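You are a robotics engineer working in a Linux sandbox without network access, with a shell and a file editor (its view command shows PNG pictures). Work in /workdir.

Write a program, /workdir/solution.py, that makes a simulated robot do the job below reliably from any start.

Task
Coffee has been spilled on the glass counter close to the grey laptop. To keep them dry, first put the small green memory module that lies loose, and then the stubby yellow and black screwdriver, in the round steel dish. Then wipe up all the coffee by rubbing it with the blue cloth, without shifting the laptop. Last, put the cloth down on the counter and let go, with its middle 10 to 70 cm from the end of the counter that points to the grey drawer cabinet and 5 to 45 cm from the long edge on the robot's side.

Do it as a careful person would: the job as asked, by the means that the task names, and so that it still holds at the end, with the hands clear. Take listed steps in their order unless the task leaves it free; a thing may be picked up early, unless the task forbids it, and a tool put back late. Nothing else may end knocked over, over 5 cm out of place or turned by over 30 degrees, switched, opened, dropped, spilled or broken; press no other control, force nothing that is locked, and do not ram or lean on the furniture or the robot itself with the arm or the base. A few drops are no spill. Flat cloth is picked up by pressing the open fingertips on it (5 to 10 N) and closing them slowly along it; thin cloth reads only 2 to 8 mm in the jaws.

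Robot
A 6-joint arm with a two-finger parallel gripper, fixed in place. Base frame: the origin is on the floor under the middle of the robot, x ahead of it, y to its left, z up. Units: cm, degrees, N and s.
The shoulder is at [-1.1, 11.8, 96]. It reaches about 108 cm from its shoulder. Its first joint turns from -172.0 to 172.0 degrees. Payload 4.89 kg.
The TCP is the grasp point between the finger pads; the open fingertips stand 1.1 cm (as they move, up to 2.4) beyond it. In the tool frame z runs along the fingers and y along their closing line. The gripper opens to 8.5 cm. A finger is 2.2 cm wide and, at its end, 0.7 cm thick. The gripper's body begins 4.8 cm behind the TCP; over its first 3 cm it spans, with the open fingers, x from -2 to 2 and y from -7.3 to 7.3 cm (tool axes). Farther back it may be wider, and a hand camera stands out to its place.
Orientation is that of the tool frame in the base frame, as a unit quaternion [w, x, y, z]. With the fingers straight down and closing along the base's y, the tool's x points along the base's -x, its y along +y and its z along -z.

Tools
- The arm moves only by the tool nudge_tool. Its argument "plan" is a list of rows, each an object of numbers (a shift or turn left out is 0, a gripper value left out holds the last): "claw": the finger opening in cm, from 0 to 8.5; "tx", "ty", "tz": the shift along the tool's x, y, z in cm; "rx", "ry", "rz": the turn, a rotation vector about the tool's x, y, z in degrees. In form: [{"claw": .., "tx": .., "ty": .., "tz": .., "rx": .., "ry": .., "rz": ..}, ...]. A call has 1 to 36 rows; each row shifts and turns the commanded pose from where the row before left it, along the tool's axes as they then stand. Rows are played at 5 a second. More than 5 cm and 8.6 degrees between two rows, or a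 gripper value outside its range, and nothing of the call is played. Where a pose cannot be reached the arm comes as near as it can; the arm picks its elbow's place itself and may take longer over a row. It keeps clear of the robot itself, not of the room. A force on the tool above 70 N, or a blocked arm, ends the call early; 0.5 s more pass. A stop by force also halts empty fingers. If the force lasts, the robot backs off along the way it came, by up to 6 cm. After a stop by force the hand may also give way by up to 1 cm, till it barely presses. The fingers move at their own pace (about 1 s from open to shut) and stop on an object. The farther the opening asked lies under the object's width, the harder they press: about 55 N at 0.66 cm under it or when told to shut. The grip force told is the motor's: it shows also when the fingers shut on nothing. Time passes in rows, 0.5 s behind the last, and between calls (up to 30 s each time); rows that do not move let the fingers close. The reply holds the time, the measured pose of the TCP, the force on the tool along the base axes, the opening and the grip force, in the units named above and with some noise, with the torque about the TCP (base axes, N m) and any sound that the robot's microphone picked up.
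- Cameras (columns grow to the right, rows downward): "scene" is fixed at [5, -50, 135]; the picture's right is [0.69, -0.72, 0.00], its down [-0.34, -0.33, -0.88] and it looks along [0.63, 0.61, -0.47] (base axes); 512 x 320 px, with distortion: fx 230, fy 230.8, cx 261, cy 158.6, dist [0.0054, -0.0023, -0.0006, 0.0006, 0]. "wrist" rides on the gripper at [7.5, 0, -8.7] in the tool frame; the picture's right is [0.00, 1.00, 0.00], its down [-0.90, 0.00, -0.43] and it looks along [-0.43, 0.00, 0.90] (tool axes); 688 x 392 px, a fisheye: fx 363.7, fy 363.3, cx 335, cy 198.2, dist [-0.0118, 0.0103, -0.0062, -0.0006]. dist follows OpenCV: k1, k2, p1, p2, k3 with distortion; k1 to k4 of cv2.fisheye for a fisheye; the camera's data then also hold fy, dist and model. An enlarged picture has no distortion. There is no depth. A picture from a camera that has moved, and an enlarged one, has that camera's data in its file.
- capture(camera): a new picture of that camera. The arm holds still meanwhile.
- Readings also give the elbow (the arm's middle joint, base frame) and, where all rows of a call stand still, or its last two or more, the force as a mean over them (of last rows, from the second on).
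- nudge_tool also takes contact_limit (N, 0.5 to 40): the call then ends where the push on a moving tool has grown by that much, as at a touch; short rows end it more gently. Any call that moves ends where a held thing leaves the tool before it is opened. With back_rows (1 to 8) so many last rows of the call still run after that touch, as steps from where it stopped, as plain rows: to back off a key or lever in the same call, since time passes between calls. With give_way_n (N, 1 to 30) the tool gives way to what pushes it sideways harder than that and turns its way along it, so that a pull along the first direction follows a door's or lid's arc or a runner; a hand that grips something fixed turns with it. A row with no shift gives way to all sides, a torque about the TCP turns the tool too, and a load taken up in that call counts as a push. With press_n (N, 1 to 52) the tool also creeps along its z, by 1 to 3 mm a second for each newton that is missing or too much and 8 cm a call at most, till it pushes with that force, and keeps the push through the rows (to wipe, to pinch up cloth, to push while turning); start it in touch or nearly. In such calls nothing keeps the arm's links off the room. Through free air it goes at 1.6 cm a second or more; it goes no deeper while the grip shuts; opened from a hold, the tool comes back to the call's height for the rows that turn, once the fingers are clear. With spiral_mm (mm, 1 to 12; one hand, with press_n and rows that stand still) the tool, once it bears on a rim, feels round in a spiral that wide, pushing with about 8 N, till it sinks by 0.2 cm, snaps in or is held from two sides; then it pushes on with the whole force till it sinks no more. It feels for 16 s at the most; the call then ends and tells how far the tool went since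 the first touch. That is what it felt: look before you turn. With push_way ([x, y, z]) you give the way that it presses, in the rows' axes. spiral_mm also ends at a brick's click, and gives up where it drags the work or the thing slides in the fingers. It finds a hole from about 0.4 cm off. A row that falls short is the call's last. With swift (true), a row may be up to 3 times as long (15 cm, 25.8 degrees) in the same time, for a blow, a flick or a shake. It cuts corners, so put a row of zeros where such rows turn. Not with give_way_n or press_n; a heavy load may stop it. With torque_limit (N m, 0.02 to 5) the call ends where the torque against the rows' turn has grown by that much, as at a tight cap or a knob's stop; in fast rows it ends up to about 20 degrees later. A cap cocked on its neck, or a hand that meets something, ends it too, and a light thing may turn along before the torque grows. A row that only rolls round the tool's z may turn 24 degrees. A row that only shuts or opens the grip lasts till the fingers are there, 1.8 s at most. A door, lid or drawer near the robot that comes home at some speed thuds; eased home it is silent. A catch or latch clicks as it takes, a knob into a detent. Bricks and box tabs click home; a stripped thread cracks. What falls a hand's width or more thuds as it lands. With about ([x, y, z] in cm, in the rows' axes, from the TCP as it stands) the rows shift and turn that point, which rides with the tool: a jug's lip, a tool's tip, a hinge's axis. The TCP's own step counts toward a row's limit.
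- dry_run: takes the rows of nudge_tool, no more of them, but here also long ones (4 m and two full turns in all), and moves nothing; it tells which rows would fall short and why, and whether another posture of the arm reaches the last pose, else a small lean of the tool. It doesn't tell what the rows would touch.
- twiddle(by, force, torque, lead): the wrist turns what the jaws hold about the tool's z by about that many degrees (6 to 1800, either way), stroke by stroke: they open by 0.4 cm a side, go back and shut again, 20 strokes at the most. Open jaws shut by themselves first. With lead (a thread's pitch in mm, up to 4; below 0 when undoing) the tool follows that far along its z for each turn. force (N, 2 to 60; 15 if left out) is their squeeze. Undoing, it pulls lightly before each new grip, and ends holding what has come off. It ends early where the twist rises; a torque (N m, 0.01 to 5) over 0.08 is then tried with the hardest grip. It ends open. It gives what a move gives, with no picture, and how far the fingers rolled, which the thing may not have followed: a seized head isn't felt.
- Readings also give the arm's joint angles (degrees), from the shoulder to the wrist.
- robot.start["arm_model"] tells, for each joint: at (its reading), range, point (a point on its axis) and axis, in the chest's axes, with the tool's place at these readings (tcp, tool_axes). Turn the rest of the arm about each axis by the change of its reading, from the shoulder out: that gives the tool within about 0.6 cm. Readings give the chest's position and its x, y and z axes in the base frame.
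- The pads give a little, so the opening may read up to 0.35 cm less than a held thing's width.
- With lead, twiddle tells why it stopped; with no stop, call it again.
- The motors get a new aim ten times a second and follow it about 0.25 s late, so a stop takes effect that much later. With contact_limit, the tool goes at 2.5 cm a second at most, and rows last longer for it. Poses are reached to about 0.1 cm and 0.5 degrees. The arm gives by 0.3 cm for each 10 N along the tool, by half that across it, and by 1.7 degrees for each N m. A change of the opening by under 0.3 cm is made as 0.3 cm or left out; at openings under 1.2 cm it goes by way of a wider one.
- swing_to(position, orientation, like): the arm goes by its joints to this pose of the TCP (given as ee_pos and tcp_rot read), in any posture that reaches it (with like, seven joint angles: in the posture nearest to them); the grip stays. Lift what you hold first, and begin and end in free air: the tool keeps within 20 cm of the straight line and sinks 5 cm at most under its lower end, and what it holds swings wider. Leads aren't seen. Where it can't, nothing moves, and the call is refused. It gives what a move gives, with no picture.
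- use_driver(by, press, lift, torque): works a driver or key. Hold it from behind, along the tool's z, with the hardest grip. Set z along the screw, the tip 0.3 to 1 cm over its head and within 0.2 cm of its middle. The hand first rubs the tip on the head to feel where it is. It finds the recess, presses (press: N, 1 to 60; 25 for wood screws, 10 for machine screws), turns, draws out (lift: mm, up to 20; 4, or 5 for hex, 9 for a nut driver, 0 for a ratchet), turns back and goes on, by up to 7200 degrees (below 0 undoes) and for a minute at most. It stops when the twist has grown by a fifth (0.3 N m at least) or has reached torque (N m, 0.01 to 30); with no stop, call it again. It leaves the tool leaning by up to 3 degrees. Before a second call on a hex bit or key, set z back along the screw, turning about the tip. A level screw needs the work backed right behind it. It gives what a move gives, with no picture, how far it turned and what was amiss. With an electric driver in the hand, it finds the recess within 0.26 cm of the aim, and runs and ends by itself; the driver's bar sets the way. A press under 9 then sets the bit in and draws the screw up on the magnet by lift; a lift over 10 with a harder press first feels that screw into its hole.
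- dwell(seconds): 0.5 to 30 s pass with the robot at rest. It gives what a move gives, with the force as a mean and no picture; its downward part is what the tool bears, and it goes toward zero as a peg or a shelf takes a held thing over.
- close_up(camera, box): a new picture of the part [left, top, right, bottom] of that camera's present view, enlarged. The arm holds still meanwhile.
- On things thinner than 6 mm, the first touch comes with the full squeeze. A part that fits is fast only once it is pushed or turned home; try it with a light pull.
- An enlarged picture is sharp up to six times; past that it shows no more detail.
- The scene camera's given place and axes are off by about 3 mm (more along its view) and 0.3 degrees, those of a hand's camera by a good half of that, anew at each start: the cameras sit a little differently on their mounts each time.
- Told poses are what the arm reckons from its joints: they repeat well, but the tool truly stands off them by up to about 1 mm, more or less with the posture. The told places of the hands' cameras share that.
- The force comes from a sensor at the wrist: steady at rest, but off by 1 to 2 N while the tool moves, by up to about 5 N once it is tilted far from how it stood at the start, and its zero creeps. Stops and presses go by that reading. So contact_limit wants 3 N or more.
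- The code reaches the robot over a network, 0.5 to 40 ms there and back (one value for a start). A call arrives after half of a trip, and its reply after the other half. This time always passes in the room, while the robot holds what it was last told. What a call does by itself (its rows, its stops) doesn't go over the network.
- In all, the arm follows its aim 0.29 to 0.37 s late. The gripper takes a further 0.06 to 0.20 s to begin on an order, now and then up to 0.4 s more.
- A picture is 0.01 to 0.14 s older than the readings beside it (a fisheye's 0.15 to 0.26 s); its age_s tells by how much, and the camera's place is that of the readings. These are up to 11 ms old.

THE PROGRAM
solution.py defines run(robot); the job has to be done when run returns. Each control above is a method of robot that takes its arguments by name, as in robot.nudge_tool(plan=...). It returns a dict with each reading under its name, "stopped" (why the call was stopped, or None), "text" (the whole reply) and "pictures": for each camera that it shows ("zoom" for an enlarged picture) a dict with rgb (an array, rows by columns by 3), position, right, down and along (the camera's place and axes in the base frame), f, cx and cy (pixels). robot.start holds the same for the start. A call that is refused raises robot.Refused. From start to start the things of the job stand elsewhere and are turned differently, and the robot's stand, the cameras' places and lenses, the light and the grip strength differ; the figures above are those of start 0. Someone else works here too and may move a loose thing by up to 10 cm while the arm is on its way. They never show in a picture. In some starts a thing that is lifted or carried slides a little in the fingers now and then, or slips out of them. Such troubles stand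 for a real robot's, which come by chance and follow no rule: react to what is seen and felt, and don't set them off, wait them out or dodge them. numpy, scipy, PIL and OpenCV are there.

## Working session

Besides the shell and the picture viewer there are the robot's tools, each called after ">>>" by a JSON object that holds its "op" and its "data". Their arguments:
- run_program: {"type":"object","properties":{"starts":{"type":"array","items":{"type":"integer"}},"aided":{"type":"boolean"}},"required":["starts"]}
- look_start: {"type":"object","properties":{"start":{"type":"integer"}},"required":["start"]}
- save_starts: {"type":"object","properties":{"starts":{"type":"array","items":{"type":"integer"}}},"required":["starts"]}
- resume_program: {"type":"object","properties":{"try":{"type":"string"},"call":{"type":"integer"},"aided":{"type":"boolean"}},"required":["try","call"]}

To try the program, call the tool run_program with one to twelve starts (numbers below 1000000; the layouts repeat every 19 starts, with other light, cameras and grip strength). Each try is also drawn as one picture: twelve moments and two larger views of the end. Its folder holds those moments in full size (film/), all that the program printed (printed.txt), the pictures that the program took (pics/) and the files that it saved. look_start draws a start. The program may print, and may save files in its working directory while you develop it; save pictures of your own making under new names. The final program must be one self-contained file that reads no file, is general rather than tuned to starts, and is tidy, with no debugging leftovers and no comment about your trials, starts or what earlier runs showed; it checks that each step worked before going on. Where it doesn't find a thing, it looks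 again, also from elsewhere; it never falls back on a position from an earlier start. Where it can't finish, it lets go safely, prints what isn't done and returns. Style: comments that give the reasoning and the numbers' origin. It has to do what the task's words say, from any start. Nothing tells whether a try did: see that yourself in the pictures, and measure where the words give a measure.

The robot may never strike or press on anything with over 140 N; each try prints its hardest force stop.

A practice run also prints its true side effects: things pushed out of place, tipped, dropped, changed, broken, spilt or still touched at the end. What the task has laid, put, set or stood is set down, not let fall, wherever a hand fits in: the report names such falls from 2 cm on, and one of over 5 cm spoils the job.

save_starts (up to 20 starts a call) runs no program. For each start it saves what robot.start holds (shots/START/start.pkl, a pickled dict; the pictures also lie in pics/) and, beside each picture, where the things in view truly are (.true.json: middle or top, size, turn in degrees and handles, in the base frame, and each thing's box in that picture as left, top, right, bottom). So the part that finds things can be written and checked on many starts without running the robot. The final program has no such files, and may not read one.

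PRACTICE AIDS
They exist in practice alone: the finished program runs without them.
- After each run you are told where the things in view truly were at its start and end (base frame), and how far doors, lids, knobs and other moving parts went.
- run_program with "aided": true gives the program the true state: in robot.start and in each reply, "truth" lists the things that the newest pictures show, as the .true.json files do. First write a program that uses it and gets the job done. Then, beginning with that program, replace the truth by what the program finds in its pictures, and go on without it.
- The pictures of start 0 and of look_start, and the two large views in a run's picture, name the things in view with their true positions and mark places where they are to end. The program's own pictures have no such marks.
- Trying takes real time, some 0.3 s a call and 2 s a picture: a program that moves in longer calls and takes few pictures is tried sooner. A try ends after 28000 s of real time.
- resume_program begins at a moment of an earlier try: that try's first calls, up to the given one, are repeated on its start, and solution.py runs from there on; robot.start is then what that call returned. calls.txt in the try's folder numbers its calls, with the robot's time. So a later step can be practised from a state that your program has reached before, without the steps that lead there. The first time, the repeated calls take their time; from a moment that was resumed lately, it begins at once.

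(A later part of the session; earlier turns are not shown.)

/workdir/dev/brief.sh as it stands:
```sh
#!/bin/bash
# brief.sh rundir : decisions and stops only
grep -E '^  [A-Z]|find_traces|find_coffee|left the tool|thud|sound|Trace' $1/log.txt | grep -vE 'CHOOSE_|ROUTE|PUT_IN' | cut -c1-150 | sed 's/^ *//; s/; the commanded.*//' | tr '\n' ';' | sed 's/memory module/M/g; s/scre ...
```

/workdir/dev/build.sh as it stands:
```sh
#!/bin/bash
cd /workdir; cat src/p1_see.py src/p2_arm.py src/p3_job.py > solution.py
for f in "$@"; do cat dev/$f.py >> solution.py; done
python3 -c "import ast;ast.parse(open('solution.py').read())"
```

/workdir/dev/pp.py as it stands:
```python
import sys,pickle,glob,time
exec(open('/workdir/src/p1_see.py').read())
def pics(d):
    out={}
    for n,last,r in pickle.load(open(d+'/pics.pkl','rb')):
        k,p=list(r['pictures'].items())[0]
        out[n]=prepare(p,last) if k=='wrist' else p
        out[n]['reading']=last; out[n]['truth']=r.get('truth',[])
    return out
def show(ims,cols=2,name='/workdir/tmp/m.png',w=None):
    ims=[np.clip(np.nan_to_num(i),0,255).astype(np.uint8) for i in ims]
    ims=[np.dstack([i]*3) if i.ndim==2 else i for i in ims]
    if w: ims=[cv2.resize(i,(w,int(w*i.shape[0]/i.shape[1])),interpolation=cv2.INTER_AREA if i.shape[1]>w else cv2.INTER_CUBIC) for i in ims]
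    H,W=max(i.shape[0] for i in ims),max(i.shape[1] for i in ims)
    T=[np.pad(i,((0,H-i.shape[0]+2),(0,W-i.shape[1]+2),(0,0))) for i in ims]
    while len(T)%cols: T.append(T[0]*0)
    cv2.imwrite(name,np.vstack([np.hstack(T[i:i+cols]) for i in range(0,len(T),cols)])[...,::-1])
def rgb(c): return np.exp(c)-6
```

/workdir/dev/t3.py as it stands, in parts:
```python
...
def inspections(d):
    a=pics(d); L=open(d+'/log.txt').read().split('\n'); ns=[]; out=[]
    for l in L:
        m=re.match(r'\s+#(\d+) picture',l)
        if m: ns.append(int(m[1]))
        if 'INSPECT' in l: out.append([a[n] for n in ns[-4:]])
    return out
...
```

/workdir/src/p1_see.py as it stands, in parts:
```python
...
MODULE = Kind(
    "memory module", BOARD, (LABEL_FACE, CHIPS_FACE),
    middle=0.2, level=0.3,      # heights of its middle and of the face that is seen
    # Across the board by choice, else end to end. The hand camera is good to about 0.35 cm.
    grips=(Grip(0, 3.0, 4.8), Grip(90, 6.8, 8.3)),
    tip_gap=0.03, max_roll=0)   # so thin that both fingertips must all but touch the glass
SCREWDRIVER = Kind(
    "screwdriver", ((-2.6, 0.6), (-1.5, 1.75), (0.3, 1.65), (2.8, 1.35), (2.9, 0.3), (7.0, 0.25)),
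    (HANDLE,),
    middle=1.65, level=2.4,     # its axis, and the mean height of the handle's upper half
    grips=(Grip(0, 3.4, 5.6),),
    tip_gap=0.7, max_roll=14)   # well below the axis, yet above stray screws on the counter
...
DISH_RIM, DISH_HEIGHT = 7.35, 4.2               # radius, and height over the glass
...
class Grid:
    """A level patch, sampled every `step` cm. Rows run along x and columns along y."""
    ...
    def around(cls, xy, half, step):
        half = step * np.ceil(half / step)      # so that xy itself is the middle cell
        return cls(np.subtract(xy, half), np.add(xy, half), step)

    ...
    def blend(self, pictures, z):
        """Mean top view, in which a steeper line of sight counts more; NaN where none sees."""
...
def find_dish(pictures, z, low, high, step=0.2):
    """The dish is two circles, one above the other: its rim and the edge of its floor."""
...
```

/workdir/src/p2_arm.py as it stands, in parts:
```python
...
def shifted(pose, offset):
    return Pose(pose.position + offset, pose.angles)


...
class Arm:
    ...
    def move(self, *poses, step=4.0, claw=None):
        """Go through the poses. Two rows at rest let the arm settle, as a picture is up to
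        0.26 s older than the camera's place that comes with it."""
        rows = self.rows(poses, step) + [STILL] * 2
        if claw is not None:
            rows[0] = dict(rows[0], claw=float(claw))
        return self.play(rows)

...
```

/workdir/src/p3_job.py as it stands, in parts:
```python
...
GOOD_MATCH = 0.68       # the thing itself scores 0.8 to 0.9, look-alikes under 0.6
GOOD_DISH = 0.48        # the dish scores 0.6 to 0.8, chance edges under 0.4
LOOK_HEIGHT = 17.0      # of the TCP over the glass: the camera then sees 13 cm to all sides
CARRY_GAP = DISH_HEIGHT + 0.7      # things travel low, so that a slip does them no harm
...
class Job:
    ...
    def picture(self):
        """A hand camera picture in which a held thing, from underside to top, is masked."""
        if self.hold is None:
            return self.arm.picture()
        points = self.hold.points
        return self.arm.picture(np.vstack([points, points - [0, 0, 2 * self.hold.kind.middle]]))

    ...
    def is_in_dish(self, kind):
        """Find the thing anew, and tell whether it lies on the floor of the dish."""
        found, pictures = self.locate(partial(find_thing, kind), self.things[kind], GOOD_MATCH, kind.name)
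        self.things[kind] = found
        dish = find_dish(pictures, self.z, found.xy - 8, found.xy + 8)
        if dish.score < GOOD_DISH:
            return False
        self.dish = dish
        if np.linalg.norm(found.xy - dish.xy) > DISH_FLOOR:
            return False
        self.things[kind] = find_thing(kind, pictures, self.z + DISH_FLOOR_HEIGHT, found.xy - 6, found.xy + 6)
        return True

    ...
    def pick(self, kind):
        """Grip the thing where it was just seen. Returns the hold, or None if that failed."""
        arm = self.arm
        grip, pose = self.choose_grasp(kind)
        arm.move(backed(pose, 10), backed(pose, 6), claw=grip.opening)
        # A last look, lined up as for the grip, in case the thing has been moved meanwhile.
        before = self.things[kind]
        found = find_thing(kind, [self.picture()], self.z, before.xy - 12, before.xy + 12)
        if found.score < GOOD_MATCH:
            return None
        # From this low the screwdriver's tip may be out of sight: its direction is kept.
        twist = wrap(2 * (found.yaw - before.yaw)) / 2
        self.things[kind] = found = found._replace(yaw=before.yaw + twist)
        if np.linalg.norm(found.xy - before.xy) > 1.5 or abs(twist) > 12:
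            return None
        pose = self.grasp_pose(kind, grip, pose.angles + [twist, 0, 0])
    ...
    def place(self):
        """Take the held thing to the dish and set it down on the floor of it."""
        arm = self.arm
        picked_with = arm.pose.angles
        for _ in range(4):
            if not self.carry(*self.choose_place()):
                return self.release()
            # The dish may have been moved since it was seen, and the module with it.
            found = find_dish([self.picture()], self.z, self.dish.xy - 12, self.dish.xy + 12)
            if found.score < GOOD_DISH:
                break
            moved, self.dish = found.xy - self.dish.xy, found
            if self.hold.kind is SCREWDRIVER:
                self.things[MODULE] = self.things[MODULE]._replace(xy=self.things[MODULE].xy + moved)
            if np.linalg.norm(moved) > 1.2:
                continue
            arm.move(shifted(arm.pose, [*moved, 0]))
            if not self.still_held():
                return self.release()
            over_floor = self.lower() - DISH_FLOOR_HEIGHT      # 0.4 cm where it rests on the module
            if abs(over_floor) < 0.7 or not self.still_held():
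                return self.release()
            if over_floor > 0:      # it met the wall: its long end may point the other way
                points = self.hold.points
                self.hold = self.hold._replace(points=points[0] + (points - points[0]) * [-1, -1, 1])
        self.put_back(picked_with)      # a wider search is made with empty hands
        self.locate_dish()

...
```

>>> {"op": "run_program", "data": {"starts": [23,28,29,31,32,33]}}

```text
start 23: the program ran to its end; ended at 292 s after 127 calls; force stops 0; side effects: none; picture: runs/019_start23/film.png
truly, at the start (base frame, cm): eight gigabyte memory module middle [60.5, 38.2, 80.2], turned -53.0 degrees; steel parts dish middle [81.2, -32.1, 82.1], turned -107.0 degrees; stubby screwdriver middle [44.5, 5.0, 81.6], turned -169.0 degrees; cleaning cloth middle [64.2, 53.8, 80.1], its own corners [[52.4, 64.5, 80.1], [53.4, 42.7, 80.2], [75.4, 43.6, 80.1], [74.4, 65.3, 80.2]], 100% lying open; left counter top top [65.0, 56.0, 80.0], turned -90.0 degrees; base cover middle [50.3, -22.3, 82.7], turned -85.0 degrees; laptop lid middle [50.3, -22.3, 80.5], turned to -0.0 degrees (shut 0.0, open 135.0); laptop middle [50.4, -22.3, 81.6], turned -85.0 degrees; service cover middle [42.7, -21.3, 82.7], turned -85.0 degrees
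truly, at the end (base frame, cm): eight gigabyte memory module middle [80.3, -34.4, 81.6], turned -23.0 degrees; steel parts dish middle [81.2, -32.1, 82.1], turned -107.0 degrees; stubby screwdriver middle [81.5, -30.5, 83.0], turned 150.0 degrees; cleaning cloth middle [63.5, 53.4, 81.7], its own corners [[60.5, 54.2, 80.1], [63.4, 49.2, 80.2], [63.5, 51.4, 80.1], [62.1, 57.5, 80.3]], 18% lying open; left counter top top [65.0, 56.0, 80.0], turned -90.0 degrees; laptop screw middle [69.7, -16.9, 80.2], turned -30.0 degrees; rear right corner screw middle [62.4, -37.8, 82.2], turned -18.0 degrees; disc tray middle [103.0, -40.6, 80.5], slid to 0.0 (shut 0.0, open 11.5); optical drive middle [105.6, -40.0, 80.5], turned -90.0 degrees; base cover middle [50.3, -22.3, 82.7], turned -85.0 degrees; adapter box middle [74.8, -19.5, 65.5], turned -92.0 degrees; adapter box middle [70.0, -33.0, 64.0], turned -87.0 degrees; laptop middle [50.4, -22.3, 81.6], turned -85.0 degrees; laptop lid middle [50.3, -22.3, 80.5], turned to -0.0 degrees (shut 0.0, open 135.0); tester screwdriver middle [53.8, -46.9, 80.9], turned -177.0 degrees; adapter box middle [73.3, -7.6, 65.5], turned -89.0 degrees
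truly, parts that move: laptop lid turns from 0 (shut) to 135 (open) degrees: -0 at the start, -0 to -0 on the way, -0 at the end; spray bottle trigger turns from 0 (shut) to 20 (open) degrees: -0 at the start, -0 to -0 on the way, -0 at the end; kitchen scale tare button slides from 0 (shut) to 2 (open) mm: -0 at the start, -0 to -0 on the way, -0 at the end; disc tray slides from 0 (shut) to 115 (open) mm: 0 at the start, 0 to 0 on the way, 0 at the end; eject key slides from 0 (shut) to 1 (open) mm: -0 at the start, -0 to -0 on the way, -0 at the end
Done: both things are in the dish, no coffee shows, and the cloth lies at its place.

start 28: the program ran to its end; ended at 360 s after 157 calls; force stops 0; side effects: none; picture: runs/019_start28/film.png
truly, at the start (base frame, cm): eight gigabyte memory module middle [66.0, 11.5, 80.2], turned -169.0 degrees; steel parts dish middle [80.5, -21.7, 82.1], turned -79.0 degrees; stubby screwdriver middle [52.3, 12.2, 81.6], turned 24.0 degrees; cleaning cloth middle [64.2, 43.8, 80.1], its own corners [[52.4, 54.4, 80.1], [53.4, 32.7, 80.2], [75.4, 33.6, 80.1], [74.4, 55.3, 80.2]], 100% lying open; left counter top top [65.0, 46.0, 80.0], turned -90.0 degrees; service cover middle [42.7, -31.3, 82.7], turned -85.0 degrees; base cover middle [50.3, -32.3, 82.7], turned -85.0 degrees; laptop middle [50.4, -32.3, 81.6], turned -85.0 degrees; laptop lid middle [50.3, -32.3, 80.5], turned to -0.0 degrees (shut 0.0, open 135.0)
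truly, at the end (base frame, cm): eight gigabyte memory module middle [81.1, -18.8, 81.6], turned 163.0 degrees; steel parts dish middle [80.5, -21.7, 82.1], turned -79.0 degrees; stubby screwdriver middle [80.3, -22.8, 83.0], turned -18.0 degrees; cleaning cloth middle [63.3, 43.1, 81.5], its own corners [[59.9, 43.6, 80.1], [60.1, 39.9, 80.3], [63.6, 40.8, 80.1], [62.3, 48.4, 81.0]], 22% lying open; left counter top top [65.0, 46.0, 80.0], turned -90.0 degrees; rear left corner screw middle [60.0, -15.0, 82.2], turned -82.0 degrees; base cover middle [50.3, -32.3, 82.7], turned -85.0 degrees; adapter box middle [73.3, -17.6, 65.5], turned -89.0 degrees; adapter box middle [74.8, -29.5, 65.5], turned -92.0 degrees; laptop lid middle [50.3, -32.3, 80.5], turned to -0.0 degrees (shut 0.0, open 135.0); laptop middle [50.4, -32.3, 81.6], turned -85.0 degrees; service cover screw middle [46.7, -30.6, 82.2], turned -47.0 degrees; adapter box middle [73.9, -5.2, 65.5], turned -88.0 degrees; service cover middle [42.7, -31.3, 82.7], turned -85.0 degrees; adapter box middle [70.0, -43.0, 64.0], turned -87.0 degrees; drive case box middle [55.7, -15.7, 62.5], turned -89.0 degrees
truly, parts that move: laptop lid turns from 0 (shut) to 135 (open) degrees: -0 at the start, -0 to -0 on the way, -0 at the end; spray bottle trigger turns from 0 (shut) to 20 (open) degrees: -0 at the start, -0 to -0 on the way, -0 at the end; kitchen scale tare button slides from 0 (shut) to 2 (open) mm: -0 at the start, -0 to -0 on the way, -0 at the end; disc tray slides from 0 (shut) to 115 (open) mm: 0 at the start, 0 to 0 on the way, 0 at the end; middle left sliding door slides from 0 (shut) to 500 (open) mm: 0 at the start, 0 to 0 on the way, 0 at the end; far left sliding door slides from 0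 (shut) to 500 (open) mm: 0 at the start, 0 to 0 on the way, 0 at the end
Done: both things are in the dish, no coffee shows, and the cloth lies at its place.

start 29: the program ran to its end; ended at 289 s after 124 calls; force stops 0; side effects: none; picture: runs/019_start29/film.png
truly, at the start (base frame, cm): eight gigabyte memory module middle [81.6, 19.2, 80.2], turned 35.0 degrees; steel parts dish middle [91.9, -13.7, 82.1], turned 18.0 degrees; stubby screwdriver middle [49.5, 4.2, 81.6], turned 41.0 degrees; cleaning cloth middle [69.2, 48.8, 80.1], its own corners [[57.4, 59.5, 80.1], [58.4, 37.7, 80.2], [80.4, 38.6, 80.1], [79.4, 60.3, 80.2]], 100% lying open; left counter top top [70.0, 51.0, 80.0], turned -90.0 degrees; base cover middle [55.3, -27.3, 82.7], turned -85.0 degrees; service cover middle [47.7, -26.3, 82.7], turned -85.0 degrees; laptop middle [55.4, -27.3, 81.6], turned -85.0 degrees; laptop lid middle [55.3, -27.3, 80.5], turned to -0.0 degrees (shut 0.0, open 135.0)
truly, at the end (base frame, cm): eight gigabyte memory module middle [91.7, -16.4, 81.6], turned -9.0 degrees; steel parts dish middle [91.9, -13.7, 82.1], turned 18.0 degrees; stubby screwdriver middle [92.0, -12.1, 83.0], turned -9.0 degrees; cleaning cloth middle [67.6, 47.9, 81.5], its own corners [[64.4, 45.6, 80.1], [67.7, 44.0, 80.4], [68.2, 49.1, 80.1], [71.7, 47.4, 80.3]], 19% lying open; left counter top top [70.0, 51.0, 80.0], turned -90.0 degrees; laptop screw middle [74.7, -21.9, 80.2], turned -30.0 degrees; rear left corner screw middle [65.0, -9.9, 82.2], turned -82.0 degrees; rear middle screw middle [63.5, -21.7, 82.2], turned -69.0 degrees; adapter box middle [78.3, -12.6, 65.5], turned -89.0 degrees; adapter box middle [78.9, -0.2, 65.5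], turned -87.0 degrees; adapter box middle [79.8, -24.5, 65.5], turned -92.0 degrees; base cover middle [55.3, -27.3, 82.7], turned -85.0 degrees; laptop lid middle [55.3, -27.3, 80.5], turned to -0.0 degrees (shut 0.0, open 135.0); adapter box middle [79.9, 11.8, 65.5], turned -93.0 degrees; laptop middle [55.4, -27.3, 81.6], turned -85.0 degrees; disc tray middle [108.0, -45.6, 80.5], slid to 0.0 (shut 0.0, open 11.5)
truly, parts that move: laptop lid turns from 0 (shut) to 135 (open) degrees: -0 at the start, -0 to -0 on the way, -0 at the end; spray bottle trigger turns from 0 (shut) to 20 (open) degrees: -0 at the start, -0 to -0 on the way, -0 at the end; disc tray slides from 0 (shut) to 115 (open) mm: 0 at the start, 0 to 0 on the way, 0 at the end; eject key slides from 0 (shut) to 1 (open) mm: -0 at the start, -0 to -0 on the way, -0 at the end; kitchen scale tare button slides from 0 (shut) to 2 (open) mm: -0 at the start, -0 to -0 on the way, -0 at the end; far left sliding door slides from 0 (shut) to 500 (open) mm: 0 at the start, 0 to 0 on the way, 0 at the end
Done: both things are in the dish, no coffee shows, and the cloth lies at its place.

start 31: the program ran to its end; ended at 271 s after 114 calls; force stops 0; side effects: none; picture: runs/019_start31/film.png
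truly, at the start (base frame, cm): eight gigabyte memory module middle [80.7, 11.8, 80.2], turned -86.0 degrees; steel parts dish middle [95.0, -12.6, 82.1], turned -131.0 degrees; stubby screwdriver middle [58.1, 13.4, 81.6], turned 176.0 degrees; cleaning cloth middle [74.2, 43.8, 80.1], its own corners [[62.4, 54.4, 80.1], [63.4, 32.7, 80.2], [85.4, 33.6, 80.1], [84.4, 55.3, 80.2]], 100% lying open; left counter top top [75.0, 46.0, 80.0], turned -90.0 degrees; service cover middle [52.7, -31.3, 82.7], turned -85.0 degrees; base cover middle [60.3, -32.3, 82.7], turned -85.0 degrees; laptop middle [60.4, -32.3, 81.6], turned -85.0 degrees; laptop lid middle [60.3, -32.3, 80.5], turned to -0.0 degrees (shut 0.0, open 135.0)
truly, at the end (base frame, cm): eight gigabyte memory module middle [95.8, -10.0, 81.6], turned 173.0 degrees; steel parts dish middle [95.0, -12.6, 82.1], turned -131.0 degrees; stubby screwdriver middle [94.5, -14.0, 83.0], turned 173.0 degrees; cleaning cloth middle [72.6, 44.1, 81.4], its own corners [[70.9, 43.5, 80.3], [71.0, 41.8, 80.2], [75.0, 45.2, 80.1], [77.3, 41.2, 80.2]], 19% lying open; left counter top top [75.0, 46.0, 80.0], turned -90.0 degrees; rear left corner screw middle [70.0, -15.0, 82.2], turned -82.0 degrees; adapter box middle [83.3, -17.6, 65.5], turned -89.0 degrees; adapter box middle [83.9, -5.2, 65.5], turned -88.0 degrees; base cover middle [60.3, -32.3, 82.7], turned -85.0 degrees; adapter box middle [84.8, -29.5, 65.5], turned -92.0 degrees; adapter box middle [84.9, 6.8, 65.5], turned -93.0 degrees; laptop lid middle [60.3, -32.3, 80.5], turned to -0.0 degrees (shut 0.0, open 135.0); laptop middle [60.4, -32.3, 81.6], turned -85.0 degrees; drive case box middle [65.7, -15.7, 62.5], turned -89.0 degrees; hub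 box middle [66.6, -2.2, 62.7], turned -95.0 degrees; service cover middle [52.7, -31.3, 82.7], turned -85.0 degrees
truly, parts that move: laptop lid turns from 0 (shut) to 135 (open) degrees: -0 at the start, -0 to -0 on the way, -0 at the end; kitchen scale tare button slides from 0 (shut) to 2 (open) mm: -0 at the start, -0 to -0 on the way, -0 at the end; spray bottle trigger turns from 0 (shut) to 20 (open) degrees: -0 at the start, -0 to -0 on the way, -0 at the end; disc tray slides from 0 (shut) to 115 (open) mm: 0 at the start, 0 to 0 on the way, 0 at the end; eject key slides from 0 (shut) to 1 (open) mm: -0 at the start, -0 to -0 on the way, -0 at the end; far left sliding door slides from 0 (shut) to 500 (open) mm: 0 at the start, 0 to 0 on the way, 0 at the end
Done: both things are in the dish, no coffee shows, and the cloth lies at its place.

start 32: the program ran to its end; ended at 281 s after 116 calls; force stops 0; side effects: none; picture: runs/019_start32/film.png
truly, at the start (base frame, cm): eight gigabyte memory module middle [63.9, 29.7, 80.2], turned -147.0 degrees; steel parts dish middle [89.1, -7.1, 82.1], turned 95.0 degrees; stubby screwdriver middle [54.5, 2.8, 81.6], turned -53.0 degrees; cleaning cloth middle [74.2, 48.8, 80.1], its own corners [[62.4, 59.4, 80.1], [63.4, 37.7, 80.2], [85.4, 38.6, 80.1], [84.4, 60.3, 80.2]], 100% lying open; left counter top top [75.0, 51.0, 80.0], turned -90.0 degrees; kitchen scale tare button middle [55.8, 66.9, 81.9], slid to -0.0 (shut 0.0, open 0.2)
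truly, at the end (base frame, cm): eight gigabyte memory module middle [89.0, -9.6, 81.6], turned 176.0 degrees; steel parts dish middle [89.1, -7.1, 82.1], turned 95.0 degrees; stubby screwdriver middle [89.1, -5.6, 83.0], turned -6.0 degrees; cleaning cloth middle [73.3, 48.1, 81.5], its own corners [[71.6, 44.9, 80.1], [69.8, 49.0, 80.5], [74.3, 49.3, 80.1], [77.9, 47.6, 80.1]], 20% lying open; left counter top top [75.0, 51.0, 80.0], turned -90.0 degrees; rear left corner screw middle [70.0, -10.0, 82.2], turned -82.0 degrees; laptop screw middle [58.1, -7.2, 80.3], turned -55.0 degrees; adapter box middle [83.9, -0.2, 65.5], turned -88.0 degrees; adapter box middle [83.3, -12.6, 65.5], turned -89.0 degrees; base cover middle [60.3, -27.3, 82.7], turned -85.0 degrees; adapter box middle [84.9, 11.8, 65.5], turned -93.0 degrees; adapter box middle [84.8, -24.5, 65.5], turned -92.0 degrees; laptop lid middle [60.3, -27.3, 80.5], turned to -0.0 degrees (shut 0.0, open 135.0); laptop middle [60.4, -27.3, 81.6], turned -85.0 degrees; hub box middle [66.6, 2.8, 62.7], turned -95.0 degrees; drive case box middle [65.7, -10.7, 62.5], turned -89.0 degrees
truly, parts that move: kitchen scale tare button slides from 0 (shut) to 2 (open) mm: -0 at the start, -0 to -0 on the way, -0 at the end; laptop lid turns from 0 (shut) to 135 (open) degrees: -0 at the start, -0 to -0 on the way, -0 at the end; middle left sliding door slides from 0 (shut) to 500 (open) mm: 0 at the start, 0 to 0 on the way, 0 at the end; far left sliding door slides from 0 (shut) to 500 (open) mm: 0 at the start, 0 to 0 on the way, 0 at the end
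Done: both things are in the dish, no coffee shows, and the cloth lies at its place.

start 33: the program ran to its end; ended at 334 s after 143 calls; force stops 0; side effects: none; picture: runs/019_start33/film.png
truly, at the start (base frame, cm): eight gigabyte memory module middle [51.8, 22.5, 80.2], turned -43.0 degrees; steel parts dish middle [91.7, -20.1, 82.1], turned 75.0 degrees; stubby screwdriver middle [61.6, 29.0, 81.6], turned -111.0 degrees; cleaning cloth middle [69.2, 48.8, 80.1], its own corners [[57.4, 59.5, 80.1], [58.4, 37.7, 80.2], [80.4, 38.6, 80.1], [79.4, 60.3, 80.2]], 100% lying open; left counter top top [70.0, 51.0, 80.0], turned -90.0 degrees; base cover middle [55.3, -27.3, 82.7], turned -85.0 degrees; service cover middle [47.7, -26.3, 82.7], turned -85.0 degrees; laptop lid middle [55.3, -27.3, 80.5], turned to -0.0 degrees (shut 0.0, open 135.0); laptop middle [55.4, -27.3, 81.6], turned -85.0 degrees
truly, at the end (base frame, cm): eight gigabyte memory module middle [92.2, -17.2, 81.6], turned -14.0 degrees; steel parts dish middle [91.7, -20.1, 82.1], turned 75.0 degrees; stubby screwdriver middle [91.2, -21.6, 83.0], turned 168.0 degrees; cleaning cloth middle [67.9, 48.2, 81.6], its own corners [[67.1, 46.2, 80.1], [67.2, 45.6, 80.1], [69.4, 49.7, 80.1], [72.9, 46.8, 80.1]], 19% lying open; laptop screw middle [74.7, -21.9, 80.2], turned -30.0 degrees; rear middle screw middle [63.5, -21.7, 82.2], turned -69.0 degrees; rear left corner screw middle [65.0, -9.9, 82.2], turned -82.0 degrees; adapter box middle [79.8, -24.5, 65.5], turned -92.0 degrees; base cover middle [55.3, -27.3, 82.7], turned -85.0 degrees; adapter box middle [78.3, -12.6, 65.5], turned -89.0 degrees; disc tray middle [108.0, -45.6, 80.5], slid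 to 0.0 (shut 0.0, open 11.5); optical drive middle [110.6, -45.0, 80.5], turned -90.0 degrees; laptop lid middle [55.3, -27.3, 80.5], turned to -0.0 degrees (shut 0.0, open 135.0); laptop middle [55.4, -27.3, 81.6], turned -85.0 degrees; adapter box middle [78.9, -0.2, 65.5], turned -87.0 degrees; adapter box middle [75.0, -38.0, 64.0], turned -87.0 degrees
truly, parts that move: laptop lid turns from 0 (shut) to 135 (open) degrees: -0 at the start, -0 to -0 on the way, -0 at the end; spray bottle trigger turns from 0 (shut) to 20 (open) degrees: -0 at the start, -0 to -0 on the way, -0 at the end; kitchen scale tare button slides from 0 (shut) to 2 (open) mm: -0 at the start, -0 to -0 on the way, -0 at the end; disc tray slides from 0 (shut) to 115 (open) mm: 0 at the start, 0 to 0 on the way, 0 at the end; eject key slides from 0 (shut) to 1 (open) mm: -0 at the start, -0 to -0 on the way, -0 at the end; far left sliding door slides from 0 (shut) to 500 (open) mm: 0 at the start, 0 to 0 on the way, 0 at the end
Done: both things are in the dish, no coffee shows, and the cloth lies at its place.
```

```bash
cd /workdir; for d in runs/019_*; do echo $d; dev/brief.sh $d; done; cat dev/t3.py dev/t4.py
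```

```text
runs/019_start23
find_coffee=arr(706, 2)~[70.  11.9];IS_IN_DISH M=False;PICK M=Hold(M,0);LOWER=1.38;PLACE=None;IS_IN_DISH M=True;IS_IN_DISH S=False;PICK S=None;IS_IN_DISH S=False;PICK S=Hold(S,0);LOWER=1.36;PLACE=None;IS_IN_DISH S=True;find_coffee=arr(6746, 2)~[70.2 11.9];find_traces=arr(796, 2)~[69.5 13.2];INSPECT=arr(7542, 2)~[70.2 12. ];LOCATE_CLOTH=[63.95 53.54];PINCH=True;WIPE=None;LOCATE_CLOTH=[63.79 52.42];LAY_DOWN=None;find_coffee=None;find_traces=None;INSPECT=None;IS_IN_DISH M=True;IS_IN_DISH S=True;
runs/019_start28
find_coffee=arr(728, 2)~[70.3  1.9];IS_IN_DISH M=False;PICK M=Hold(M,0);LOWER=1.37;PLACE=None;IS_IN_DISH M=True;IS_IN_DISH S=False;PICK S=Hold(S,0);LOWER=-0.01;PUT_BACK=None;PLACE=None;IS_IN_DISH S=False;PICK S=Hold(S,0);LOWER=-0.00;PUT_BACK=None;PLACE=None;IS_IN_DISH S=False;PICK S=Hold(S,0);LOWER=1.42;PLACE=None;IS_IN_DISH S=True;find_coffee=arr(6629, 2)~[70.7  2.2];find_traces=None;INSPECT=arr(6629, 2)~[70.7  2.2];LOCATE_CLOTH=[64.  43.9];PINCH=True;WIPE=None;LOCATE_CLOTH=[62.45 43.05];LAY_DOWN=None;find_coffee=None;find_traces=None;INSPECT=None;IS_IN_DISH M=True;IS_IN_DISH S=True;
runs/019_start29
find_coffee=arr(707, 2)~[74.7  6.8];IS_IN_DISH M=False;PICK M=Hold(M,0);LOWER=1.36;PLACE=None;IS_IN_DISH M=True;IS_IN_DISH S=False;PICK S=None;IS_IN_DISH S=False;PICK S=Hold(S,0);LOWER=1.34;PLACE=None;IS_IN_DISH S=True;find_coffee=arr(6751, 2)~[75.1  6.9];find_traces=arr(918, 2)~[74.6  8.5];INSPECT=arr(7669, 2)~[75.   7.1];LOCATE_CLOTH=[68.64 48.57];PINCH=True;WIPE=None;LOCATE_CLOTH=[66.97 47.42];LAY_DOWN=None;find_coffee=None;find_traces=None;INSPECT=None;IS_IN_DISH M=True;IS_IN_DISH S=True;
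runs/019_start31
find_coffee=arr(354, 2)~[78.2  2.7];IS_IN_DISH M=False;PICK M=Hold(M,0);LOWER=1.38;PLACE=None;IS_IN_DISH M=True;IS_IN_DISH S=False;PICK S=Hold(S,0);LOWER=1.50;PLACE=None;IS_IN_DISH S=True;find_coffee=arr(6706, 2)~[80.4  1.9];find_traces=arr(63, 2)~[78.4  0.2];INSPECT=arr(6769, 2)~[80.3  1.9];LOCATE_CLOTH=[73.72 43.44];PINCH=True;WIPE=None;LOCATE_CLOTH=[71.75 43.89];LAY_DOWN=None;find_coffee=None;find_traces=None;INSPECT=None;IS_IN_DISH M=True;IS_IN_DISH S=True;
runs/019_start32
find_coffee=arr(598, 2)~[80.   7.6];IS_IN_DISH M=False;PICK M=Hold(M,0);LOWER=1.41;PLACE=None;IS_IN_DISH M=True;IS_IN_DISH S=False;PICK S=Hold(S,0);LOWER=1.37;PLACE=None;IS_IN_DISH S=True;find_coffee=arr(7027, 2)~[80.6  7.2];find_traces=arr(14, 2)~[81.4  7.4];INSPECT=arr(7041, 2)~[80.6  7.2];LOCATE_CLOTH=[73.74 48.7 ];PINCH=True;WIPE=None;LOCATE_CLOTH=[72.18 48.06];LAY_DOWN=None;find_coffee=None;find_traces=None;INSPECT=None;IS_IN_DISH M=True;IS_IN_DISH S=True;
runs/019_start33
find_coffee=arr(752, 2)~[75.1  6.8];IS_IN_DISH M=False;PICK M=Hold(M,0);#24 t47 n33 [64.3, 1.38, 87.33] F [0.3, -0.5, -0.1] w 2.52 0.0 stopped in row 13: the held thing left the tool;PLACE=None;IS_IN_DISH M=False;PICK M=Hold(M,0);LOWER=1.41;PLACE=None;IS_IN_DISH M=True;IS_IN_DISH S=False;PICK S=None;IS_IN_DISH S=False;PICK S=Hold(S,0);LOWER=1.37;PLACE=None;IS_IN_DISH S=True;find_coffee=arr(6707, 2)~[75.2  6.9];find_traces=arr(969, 2)~[74.7  7.9];INSPECT=arr(7676, 2)~[75.1  7. ];LOCATE_CLOTH=[68.73 48.65];PINCH=True;WIPE=None;LOCATE_CLOTH=[67.44 48.11];LAY_DOWN=None;find_coffee=None;find_traces=None;INSPECT=None;IS_IN_DISH M=True;IS_IN_DISH S=True;
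exec(open('/workdir/dev/pp.py').read())
import re
def inspections(d):
    a=pics(d); L=open(d+'/log.txt').read().split('\n'); ns=[]; out=[]
    for l in L:
        m=re.match(r'\s+#(\d+) picture',l)
        if m: ns.append(int(m[1]))
        if 'INSPECT' in l: out.append([a[n] for n in ns[-4:]])
    return out
if __name__=='__main__':
  ims=[]
  for d in sorted(glob.glob('runs/011_*')):
    for P in inspections(d):
        c=np.mean([p['reading']['ee_pos'][:2] for p in P],0)+[1,0]
        g=Grid.around(c,17,0.1); ims.append(rgb(g.blend(P,80)))
  show(ims,4)
exec(open('/workdir/dev/t3.py').read().split("if __name__")[0])
def strength(P,g):
    maps=[]
    for p in P:
        col,seen=g.view(p,80)
        f=cv2.GaussianBlur(col[...,0]-col[...,1],(0,0),0.15/g.step)
        maps.append(np.where(seen,cv2.morphologyEx(f,cv2.MORPH_TOPHAT,g.disc(1.5)),np.inf))
    s=np.where(np.isfinite(maps).sum(0)>=3,np.min(maps,0),0)
    return ndimage.grey_opening(s,size=(2,2))
for d in sorted(glob.glob(sys.argv[1])):
    I=inspections(d); dish=[t for p in I[0] for t in p['truth'] if 'dish' in t['name']]
    c=np.mean([p['reading']['ee_pos'][:2] for p in I[0]],0)+[1,0]; g=Grid.around(c,18,0.1)
    ok=np.ones(g.xy.shape[:2],bool) if not dish else np.linalg.norm(g.xy-dish[0]['centre'][:2],axis=-1)>8.35
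    cof=find_coffee(I[0],80,g,ok); dist=cKDTree(cof).query(g.xy)[0]; o=[]
    for P in I[1:4]:
        s=strength(P,g)*ok; o.append('/'.join('%.3f'%s[dist<r].max() for r in (3,6,9)))
    print(d,o)
```

```bash
cd /workdir && grep -nE "picture|find_dish|CHOOSE|PUT_BACK|find_thing" runs/019_start28/log.txt | sed -n 8,60p | cut -c1-170; cat > dev/t7.py <<'E'
# before/after top views of the spill
exec(open('/workdir/dev/t3.py').read().split("if __name__")[0])
ims=[]
for d in sorted(glob.glob(sys.argv[1])):
    I=inspections(d)
    for P in (I[0],I[-1]):
        c=np.mean([p['reading']['ee_pos'][:2] for p in P],0)+[1,0]
        g=Grid.around(c,15,0.1); im=np.clip(np.nan_to_num(rgb(g.blend(P,80))),0,255).astype(np.uint8).copy()
        cv2.putText(im,d.split('_')[-1],(3,14),0,0.5,(255,255,0),1); ims.append(im)
show(ims,4)
E
python3 dev/t7.py 'runs/019_*'
```

```text
19:  find_thing screwdriver -> Found(50.50,11.25,24,s0.88)
22:    #14 picture
23:  find_thing memory module -> Found(66.20,11.75,-168,s0.89)
24:  find_dish -> Found(70.25,19.20,0,s0.28)
27:  CHOOSE_GRASP memory module -> ((0,3.00,4.80),Pose([66.2 11.7 81.9],[12.  0. -0.]))
29:    #17 picture
30:  find_thing memory module -> Found(66.20,11.75,-168,s0.89)
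37:  CHOOSE_PLACE -> ([ 81.6 -19. ],[-16.2    0.22  -0.14])
41:    #25 picture
42:  find_dish -> Found(80.70,-21.50,0,s0.70)
52:    #33 picture
53:  find_thing memory module -> Found(81.68,-18.70,164,s0.89)
54:  find_dish -> Found(80.53,-21.45,0,s0.70)
55:  find_thing memory module -> Found(81.18,-18.60,164,s0.84)
60:    #36 picture
61:  find_thing screwdriver -> Found(50.40,11.60,26,s0.78)
62:  find_dish -> Found(61.45,18.05,0,s0.31)
65:  CHOOSE_GRASP screwdriver -> ((0,3.40,5.60),Pose([50.4 11.6 82. ],[26.  0. -0.]))
67:    #39 picture
68:  find_thing screwdriver -> Found(50.40,11.60,-154,s0.80)
74:  CHOOSE_PLACE -> ([ 78.03 -21.95],[-16.05   0.09  -0.14])
78:    #46 picture
79:  find_dish -> Found(80.38,-21.60,0,s0.47)
86:  PUT_BACK -> None
90:    #54 picture
91:  find_dish -> Found(80.58,-21.60,0,s0.72)
95:    #57 picture
96:  find_thing screwdriver -> Found(50.51,11.91,22,s0.77)
97:  find_dish -> Found(61.36,18.36,0,s0.31)
100:  CHOOSE_GRASP screwdriver -> ((0,3.40,5.60),Pose([50.5 11.9 82. ],[22.  0. -0.]))
102:    #60 picture
103:  find_thing screwdriver -> Found(50.66,11.91,-158,s0.80)
109:  CHOOSE_PLACE -> ([ 78.33 -22.1 ],[-16.15   0.     0.  ])
113:    #67 picture
114:  find_dish -> Found(80.43,-21.75,0,s0.48)
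121:  PUT_BACK -> None
125:    #75 picture
126:  find_dish -> Found(80.63,-21.55,0,s0.74)
130:    #78 picture
131:  find_thing screwdriver -> Found(50.56,11.98,20,s0.77)
132:  find_dish -> Found(61.41,18.43,0,s0.31)
135:  CHOOSE_GRASP screwdriver -> ((0,3.40,5.60),Pose([50.6 12.  82. ],[20.  0. -0.]))
137:    #81 picture
138:  find_thing screwdriver -> Found(50.56,11.98,-160,s0.80)
144:  CHOOSE_PLACE -> ([ 78.38 -22.05],[-16.1    0.05  -0.36])
148:    #88 picture
149:  find_dish -> Found(80.48,-21.70,0,s0.51)
159:    #96 picture
160:  find_thing screwdriver -> Found(79.02,-22.19,-18,s0.83)
161:  find_dish -> Found(80.47,-21.54,0,s0.70)
162:  find_thing screwdriver -> Found(78.42,-22.04,-18,s0.72)
166:    #98 picture
168:    #100 picture
```

View /workdir/tmp/m.png

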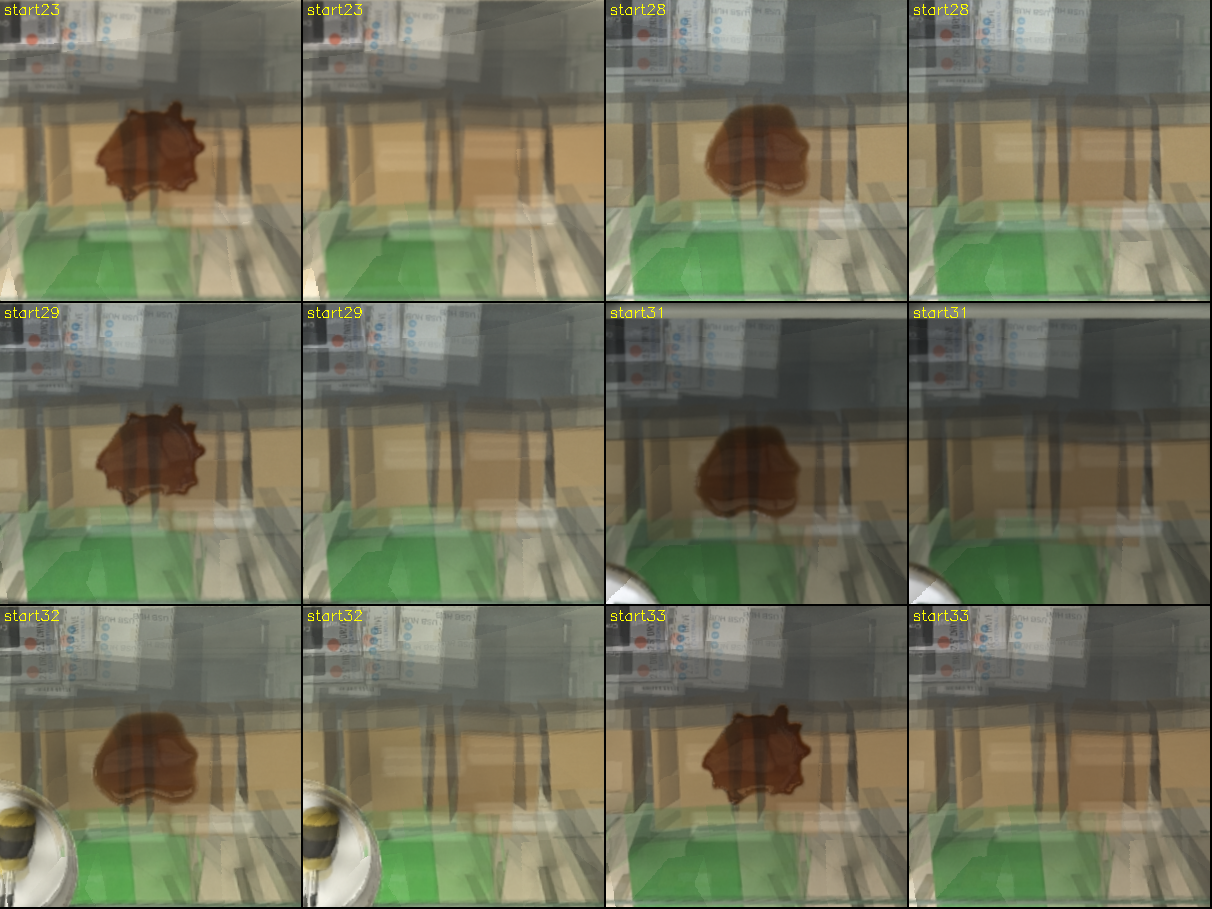

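```bash
cd /workdir && for d in runs/01[0-9]_start*; do [ -f $d/log.txt ] && echo -n "$d " && awk '/CHOOSE_PLACE/{f=1} f&&/find_dish/{gsub(/.*,s/,""); gsub(/\)/,""); printf "%s ",$0; f=0}' $d/log.txt && echo; done; cat > tmp/a.py <<'E'
exec(open('/workdir/dev/pp.py').read())
P=pics('runs/019_start28')
show([P[25]['rgb'],P[46]['rgb']],2)
E
python3 tmp/a.py
```

```text
runs/010_start0 0.60 0.59 
runs/010_start16 0.69 0.61 
runs/011_start11 
runs/011_start15 
runs/011_start4 
runs/012_start1 0.73 0.71 
runs/012_start11 0.74 0.58 
runs/012_start2 0.80 0.66 
runs/012_start3 0.72 0.71 0.72 0.73 
runs/012_start5 0.33 0.30 0.75 0.57 0.74 
runs/012_start6 0.63 0.70 
runs/012_start7 0.72 0.57 
runs/012_start8 0.73 0.64 
runs/016_start7 
runs/017_start7 
runs/018_start7 0.74 0.59 
runs/019_start23 0.69 0.71 
runs/019_start28 0.70 0.47 0.48 0.51 
runs/019_start29 0.72 0.50 
runs/019_start31 0.59 0.69 
runs/019_start32 0.74 0.49 
runs/019_start33 0.34 0.59 0.72 
```

View /workdir/tmp/m.png

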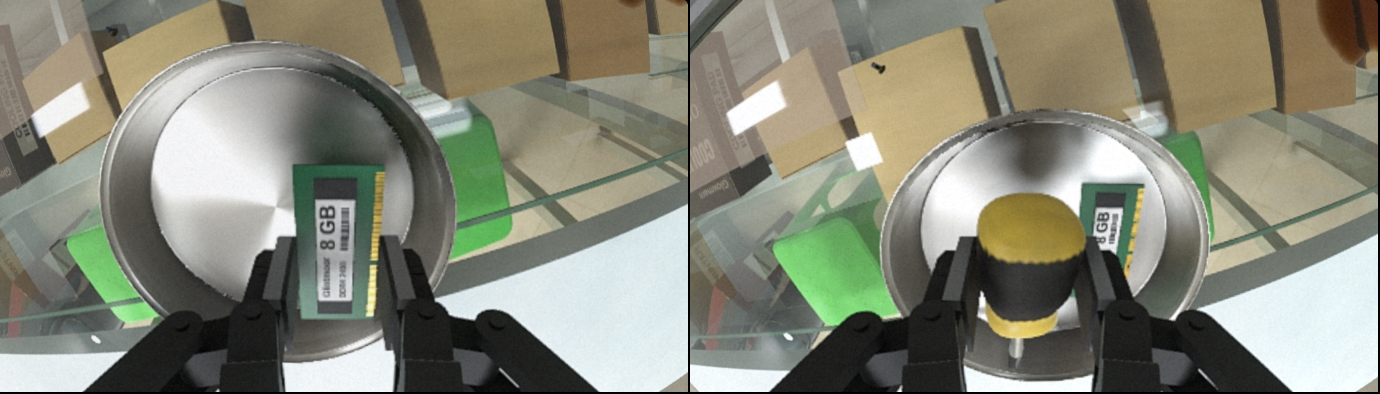

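```bash
cd /workdir && for s in 23 29 33; do echo == $s; grep -B9 -A5 "PICK screwdriver -> None" runs/019_start$s/log.txt | cut -c1-150; done
```

```text
== 23
    #37 picture
  find_thing screwdriver -> Found(46.65,5.40,-170,s0.84)
  find_dish -> Found(44.70,1.25,0,s0.42)
  IS_IN_DISH screwdriver -> False
    #38 dry every row is in reach
  CHOOSE_GRASP screwdriver -> ((0,3.40,5.60),Pose([46.7  5.4 82. ],[10.  0. -0.]))
    #39 t78 n6 [46.63, 5.42, 88.05] F [-0.3, -0.1, 0.4] w 5.64 0.0 
    #40 picture
  find_thing screwdriver -> Found(47.15,-5.20,88,s0.50)
  PICK screwdriver -> None
    #41 t80 n5 [46.67, 5.41, 96.95] F [0.0, -0.3, -0.1] w 5.64 0.1 
    #42 t82 n4 [46.67, 5.41, 96.95] F [0.0, -0.5, 0.0] w 8.53 0.0 
    #43 t84 n3 [44.73, 5.12, 96.98] F [0.3, 0.6, -0.2] w 8.53 0.1 
    #44 picture
  find_thing screwdriver -> Found(52.15,-0.20,-170,s0.83)
== 29
    #36 picture
  find_thing screwdriver -> Found(47.65,2.90,44,s0.82)
  find_dish -> Found(60.30,4.75,0,s0.37)
  IS_IN_DISH screwdriver -> False
    #37 dry every row is in reach
  CHOOSE_GRASP screwdriver -> ((0,3.40,5.60),Pose([47.7  2.9 81.9],[44.  0. -0.]))
    #38 t74 n10 [47.67, 2.84, 87.82] F [-0.3, -0.1, 0.5] w 5.62 0.1 
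    #39 picture
  find_thing screwdriver -> Found(52.00,-1.35,-132,s0.68)
  PICK screwdriver -> None
    #40 t76 n5 [47.63, 2.84, 96.89] F [-0.5, 0.0, -0.2] w 5.62 0.0 
    #41 t78 n4 [47.63, 2.84, 96.89] F [-0.5, 0.2, -0.3] w 8.51 0.0 
    #42 t80 n8 [50.04, -1.22, 96.94] F [-0.4, 0.0, 0.1] w 8.51 0.0 
    #43 picture
  find_thing screwdriver -> Found(51.65,-1.45,48,s0.84)
== 33
    #54 picture
  find_thing screwdriver -> Found(62.15,31.20,-112,s0.87)
  find_dish -> Found(68.80,42.85,0,s0.34)
  IS_IN_DISH screwdriver -> False
    #55 dry every row is in reach
  CHOOSE_GRASP screwdriver -> ((0,3.40,5.60),Pose([62.2 31.2 82. ],[68.  0. -0.]))
    #56 t104 n9 [62.16, 31.15, 87.91] F [-0.4, -0.4, 1.0] w 5.59 0.1 
    #57 picture
  find_thing screwdriver -> Found(57.95,27.55,72,s0.79)
  PICK screwdriver -> None
    #58 t106 n5 [62.17, 31.15, 97.03] F [-0.1, -0.4, 0.6] w 5.59 0.1 
    #59 t108 n4 [62.17, 31.15, 97.03] F [-0.2, -0.4, 0.8] w 8.47 0.0 
    #60 t110 n8 [56.21, 26.59, 97.02] F [-0.2, -0.3, -0.2] w 8.47 0.1 
    #61 picture
  find_thing screwdriver -> Found(57.75,27.65,-108,s0.87)
```

```bash
cd /workdir && python3 - <<'E'
s=open('src/p3_job.py').read()
old='''        self.things[kind] = found
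        dish = find_dish(pictures, self.z, found.xy - 8, found.xy + 8)
'''
new='''        self.things[kind] = found
        if np.linalg.norm(found.xy - self.dish.xy) > DISH_RIM + MOVED:
            return False
        dish = find_dish(pictures, self.z, found.xy - 8, found.xy + 8)
'''
assert old in s; s=s.replace(old,new)
old=s[s.index("            # The dish may have been moved since it was seen"):s.index("            arm.move(shifted(arm.pose, [*moved, 0]))")]
new='''            # The dish may have been moved since it was seen, and the module with it. Load and
            # fingers hide half of its outline, so a weaker fit will do where it is expected.
            found = find_dish([self.picture()], self.z, self.dish.xy - SEARCH, self.dish.xy + SEARCH)
            moved = found.xy - self.dish.xy
            as_expected = np.linalg.norm(moved) < 1.2
            if found.score < (0.75 if as_expected else 1.0) * GOOD_DISH:
                break
            self.dish = found
            if self.hold.kind is SCREWDRIVER:
                self.things[MODULE] = self.things[MODULE]._replace(xy=self.things[MODULE].xy + moved)
            if not as_expected:
                continue
'''
s=s.replace(old,new)
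s=s.replace("before.xy - 12, before.xy + 12","before.xy - SEARCH, before.xy + SEARCH").replace("self.dish.xy - 12, self.dish.xy + 12","self.dish.xy - SEARCH, self.dish.xy + SEARCH")
old='''GOOD_DISH = 0.48        # the dish scores 0.6 to 0.8, chance edges under 0.4
'''
new='''GOOD_DISH = 0.48        # the dish scores 0.6 to 0.8, chance edges up to 0.4
SEARCH = 12.0           # round a thing's last place: someone may have moved it by 10 cm
'''
assert old in s; s=s.replace(old,new).replace("DISH_RIM + MOVED","DISH_RIM + SEARCH")
open('src/p3_job.py','w').write(s)
E
dev/build.sh hooks
```

```text
(no output)
```

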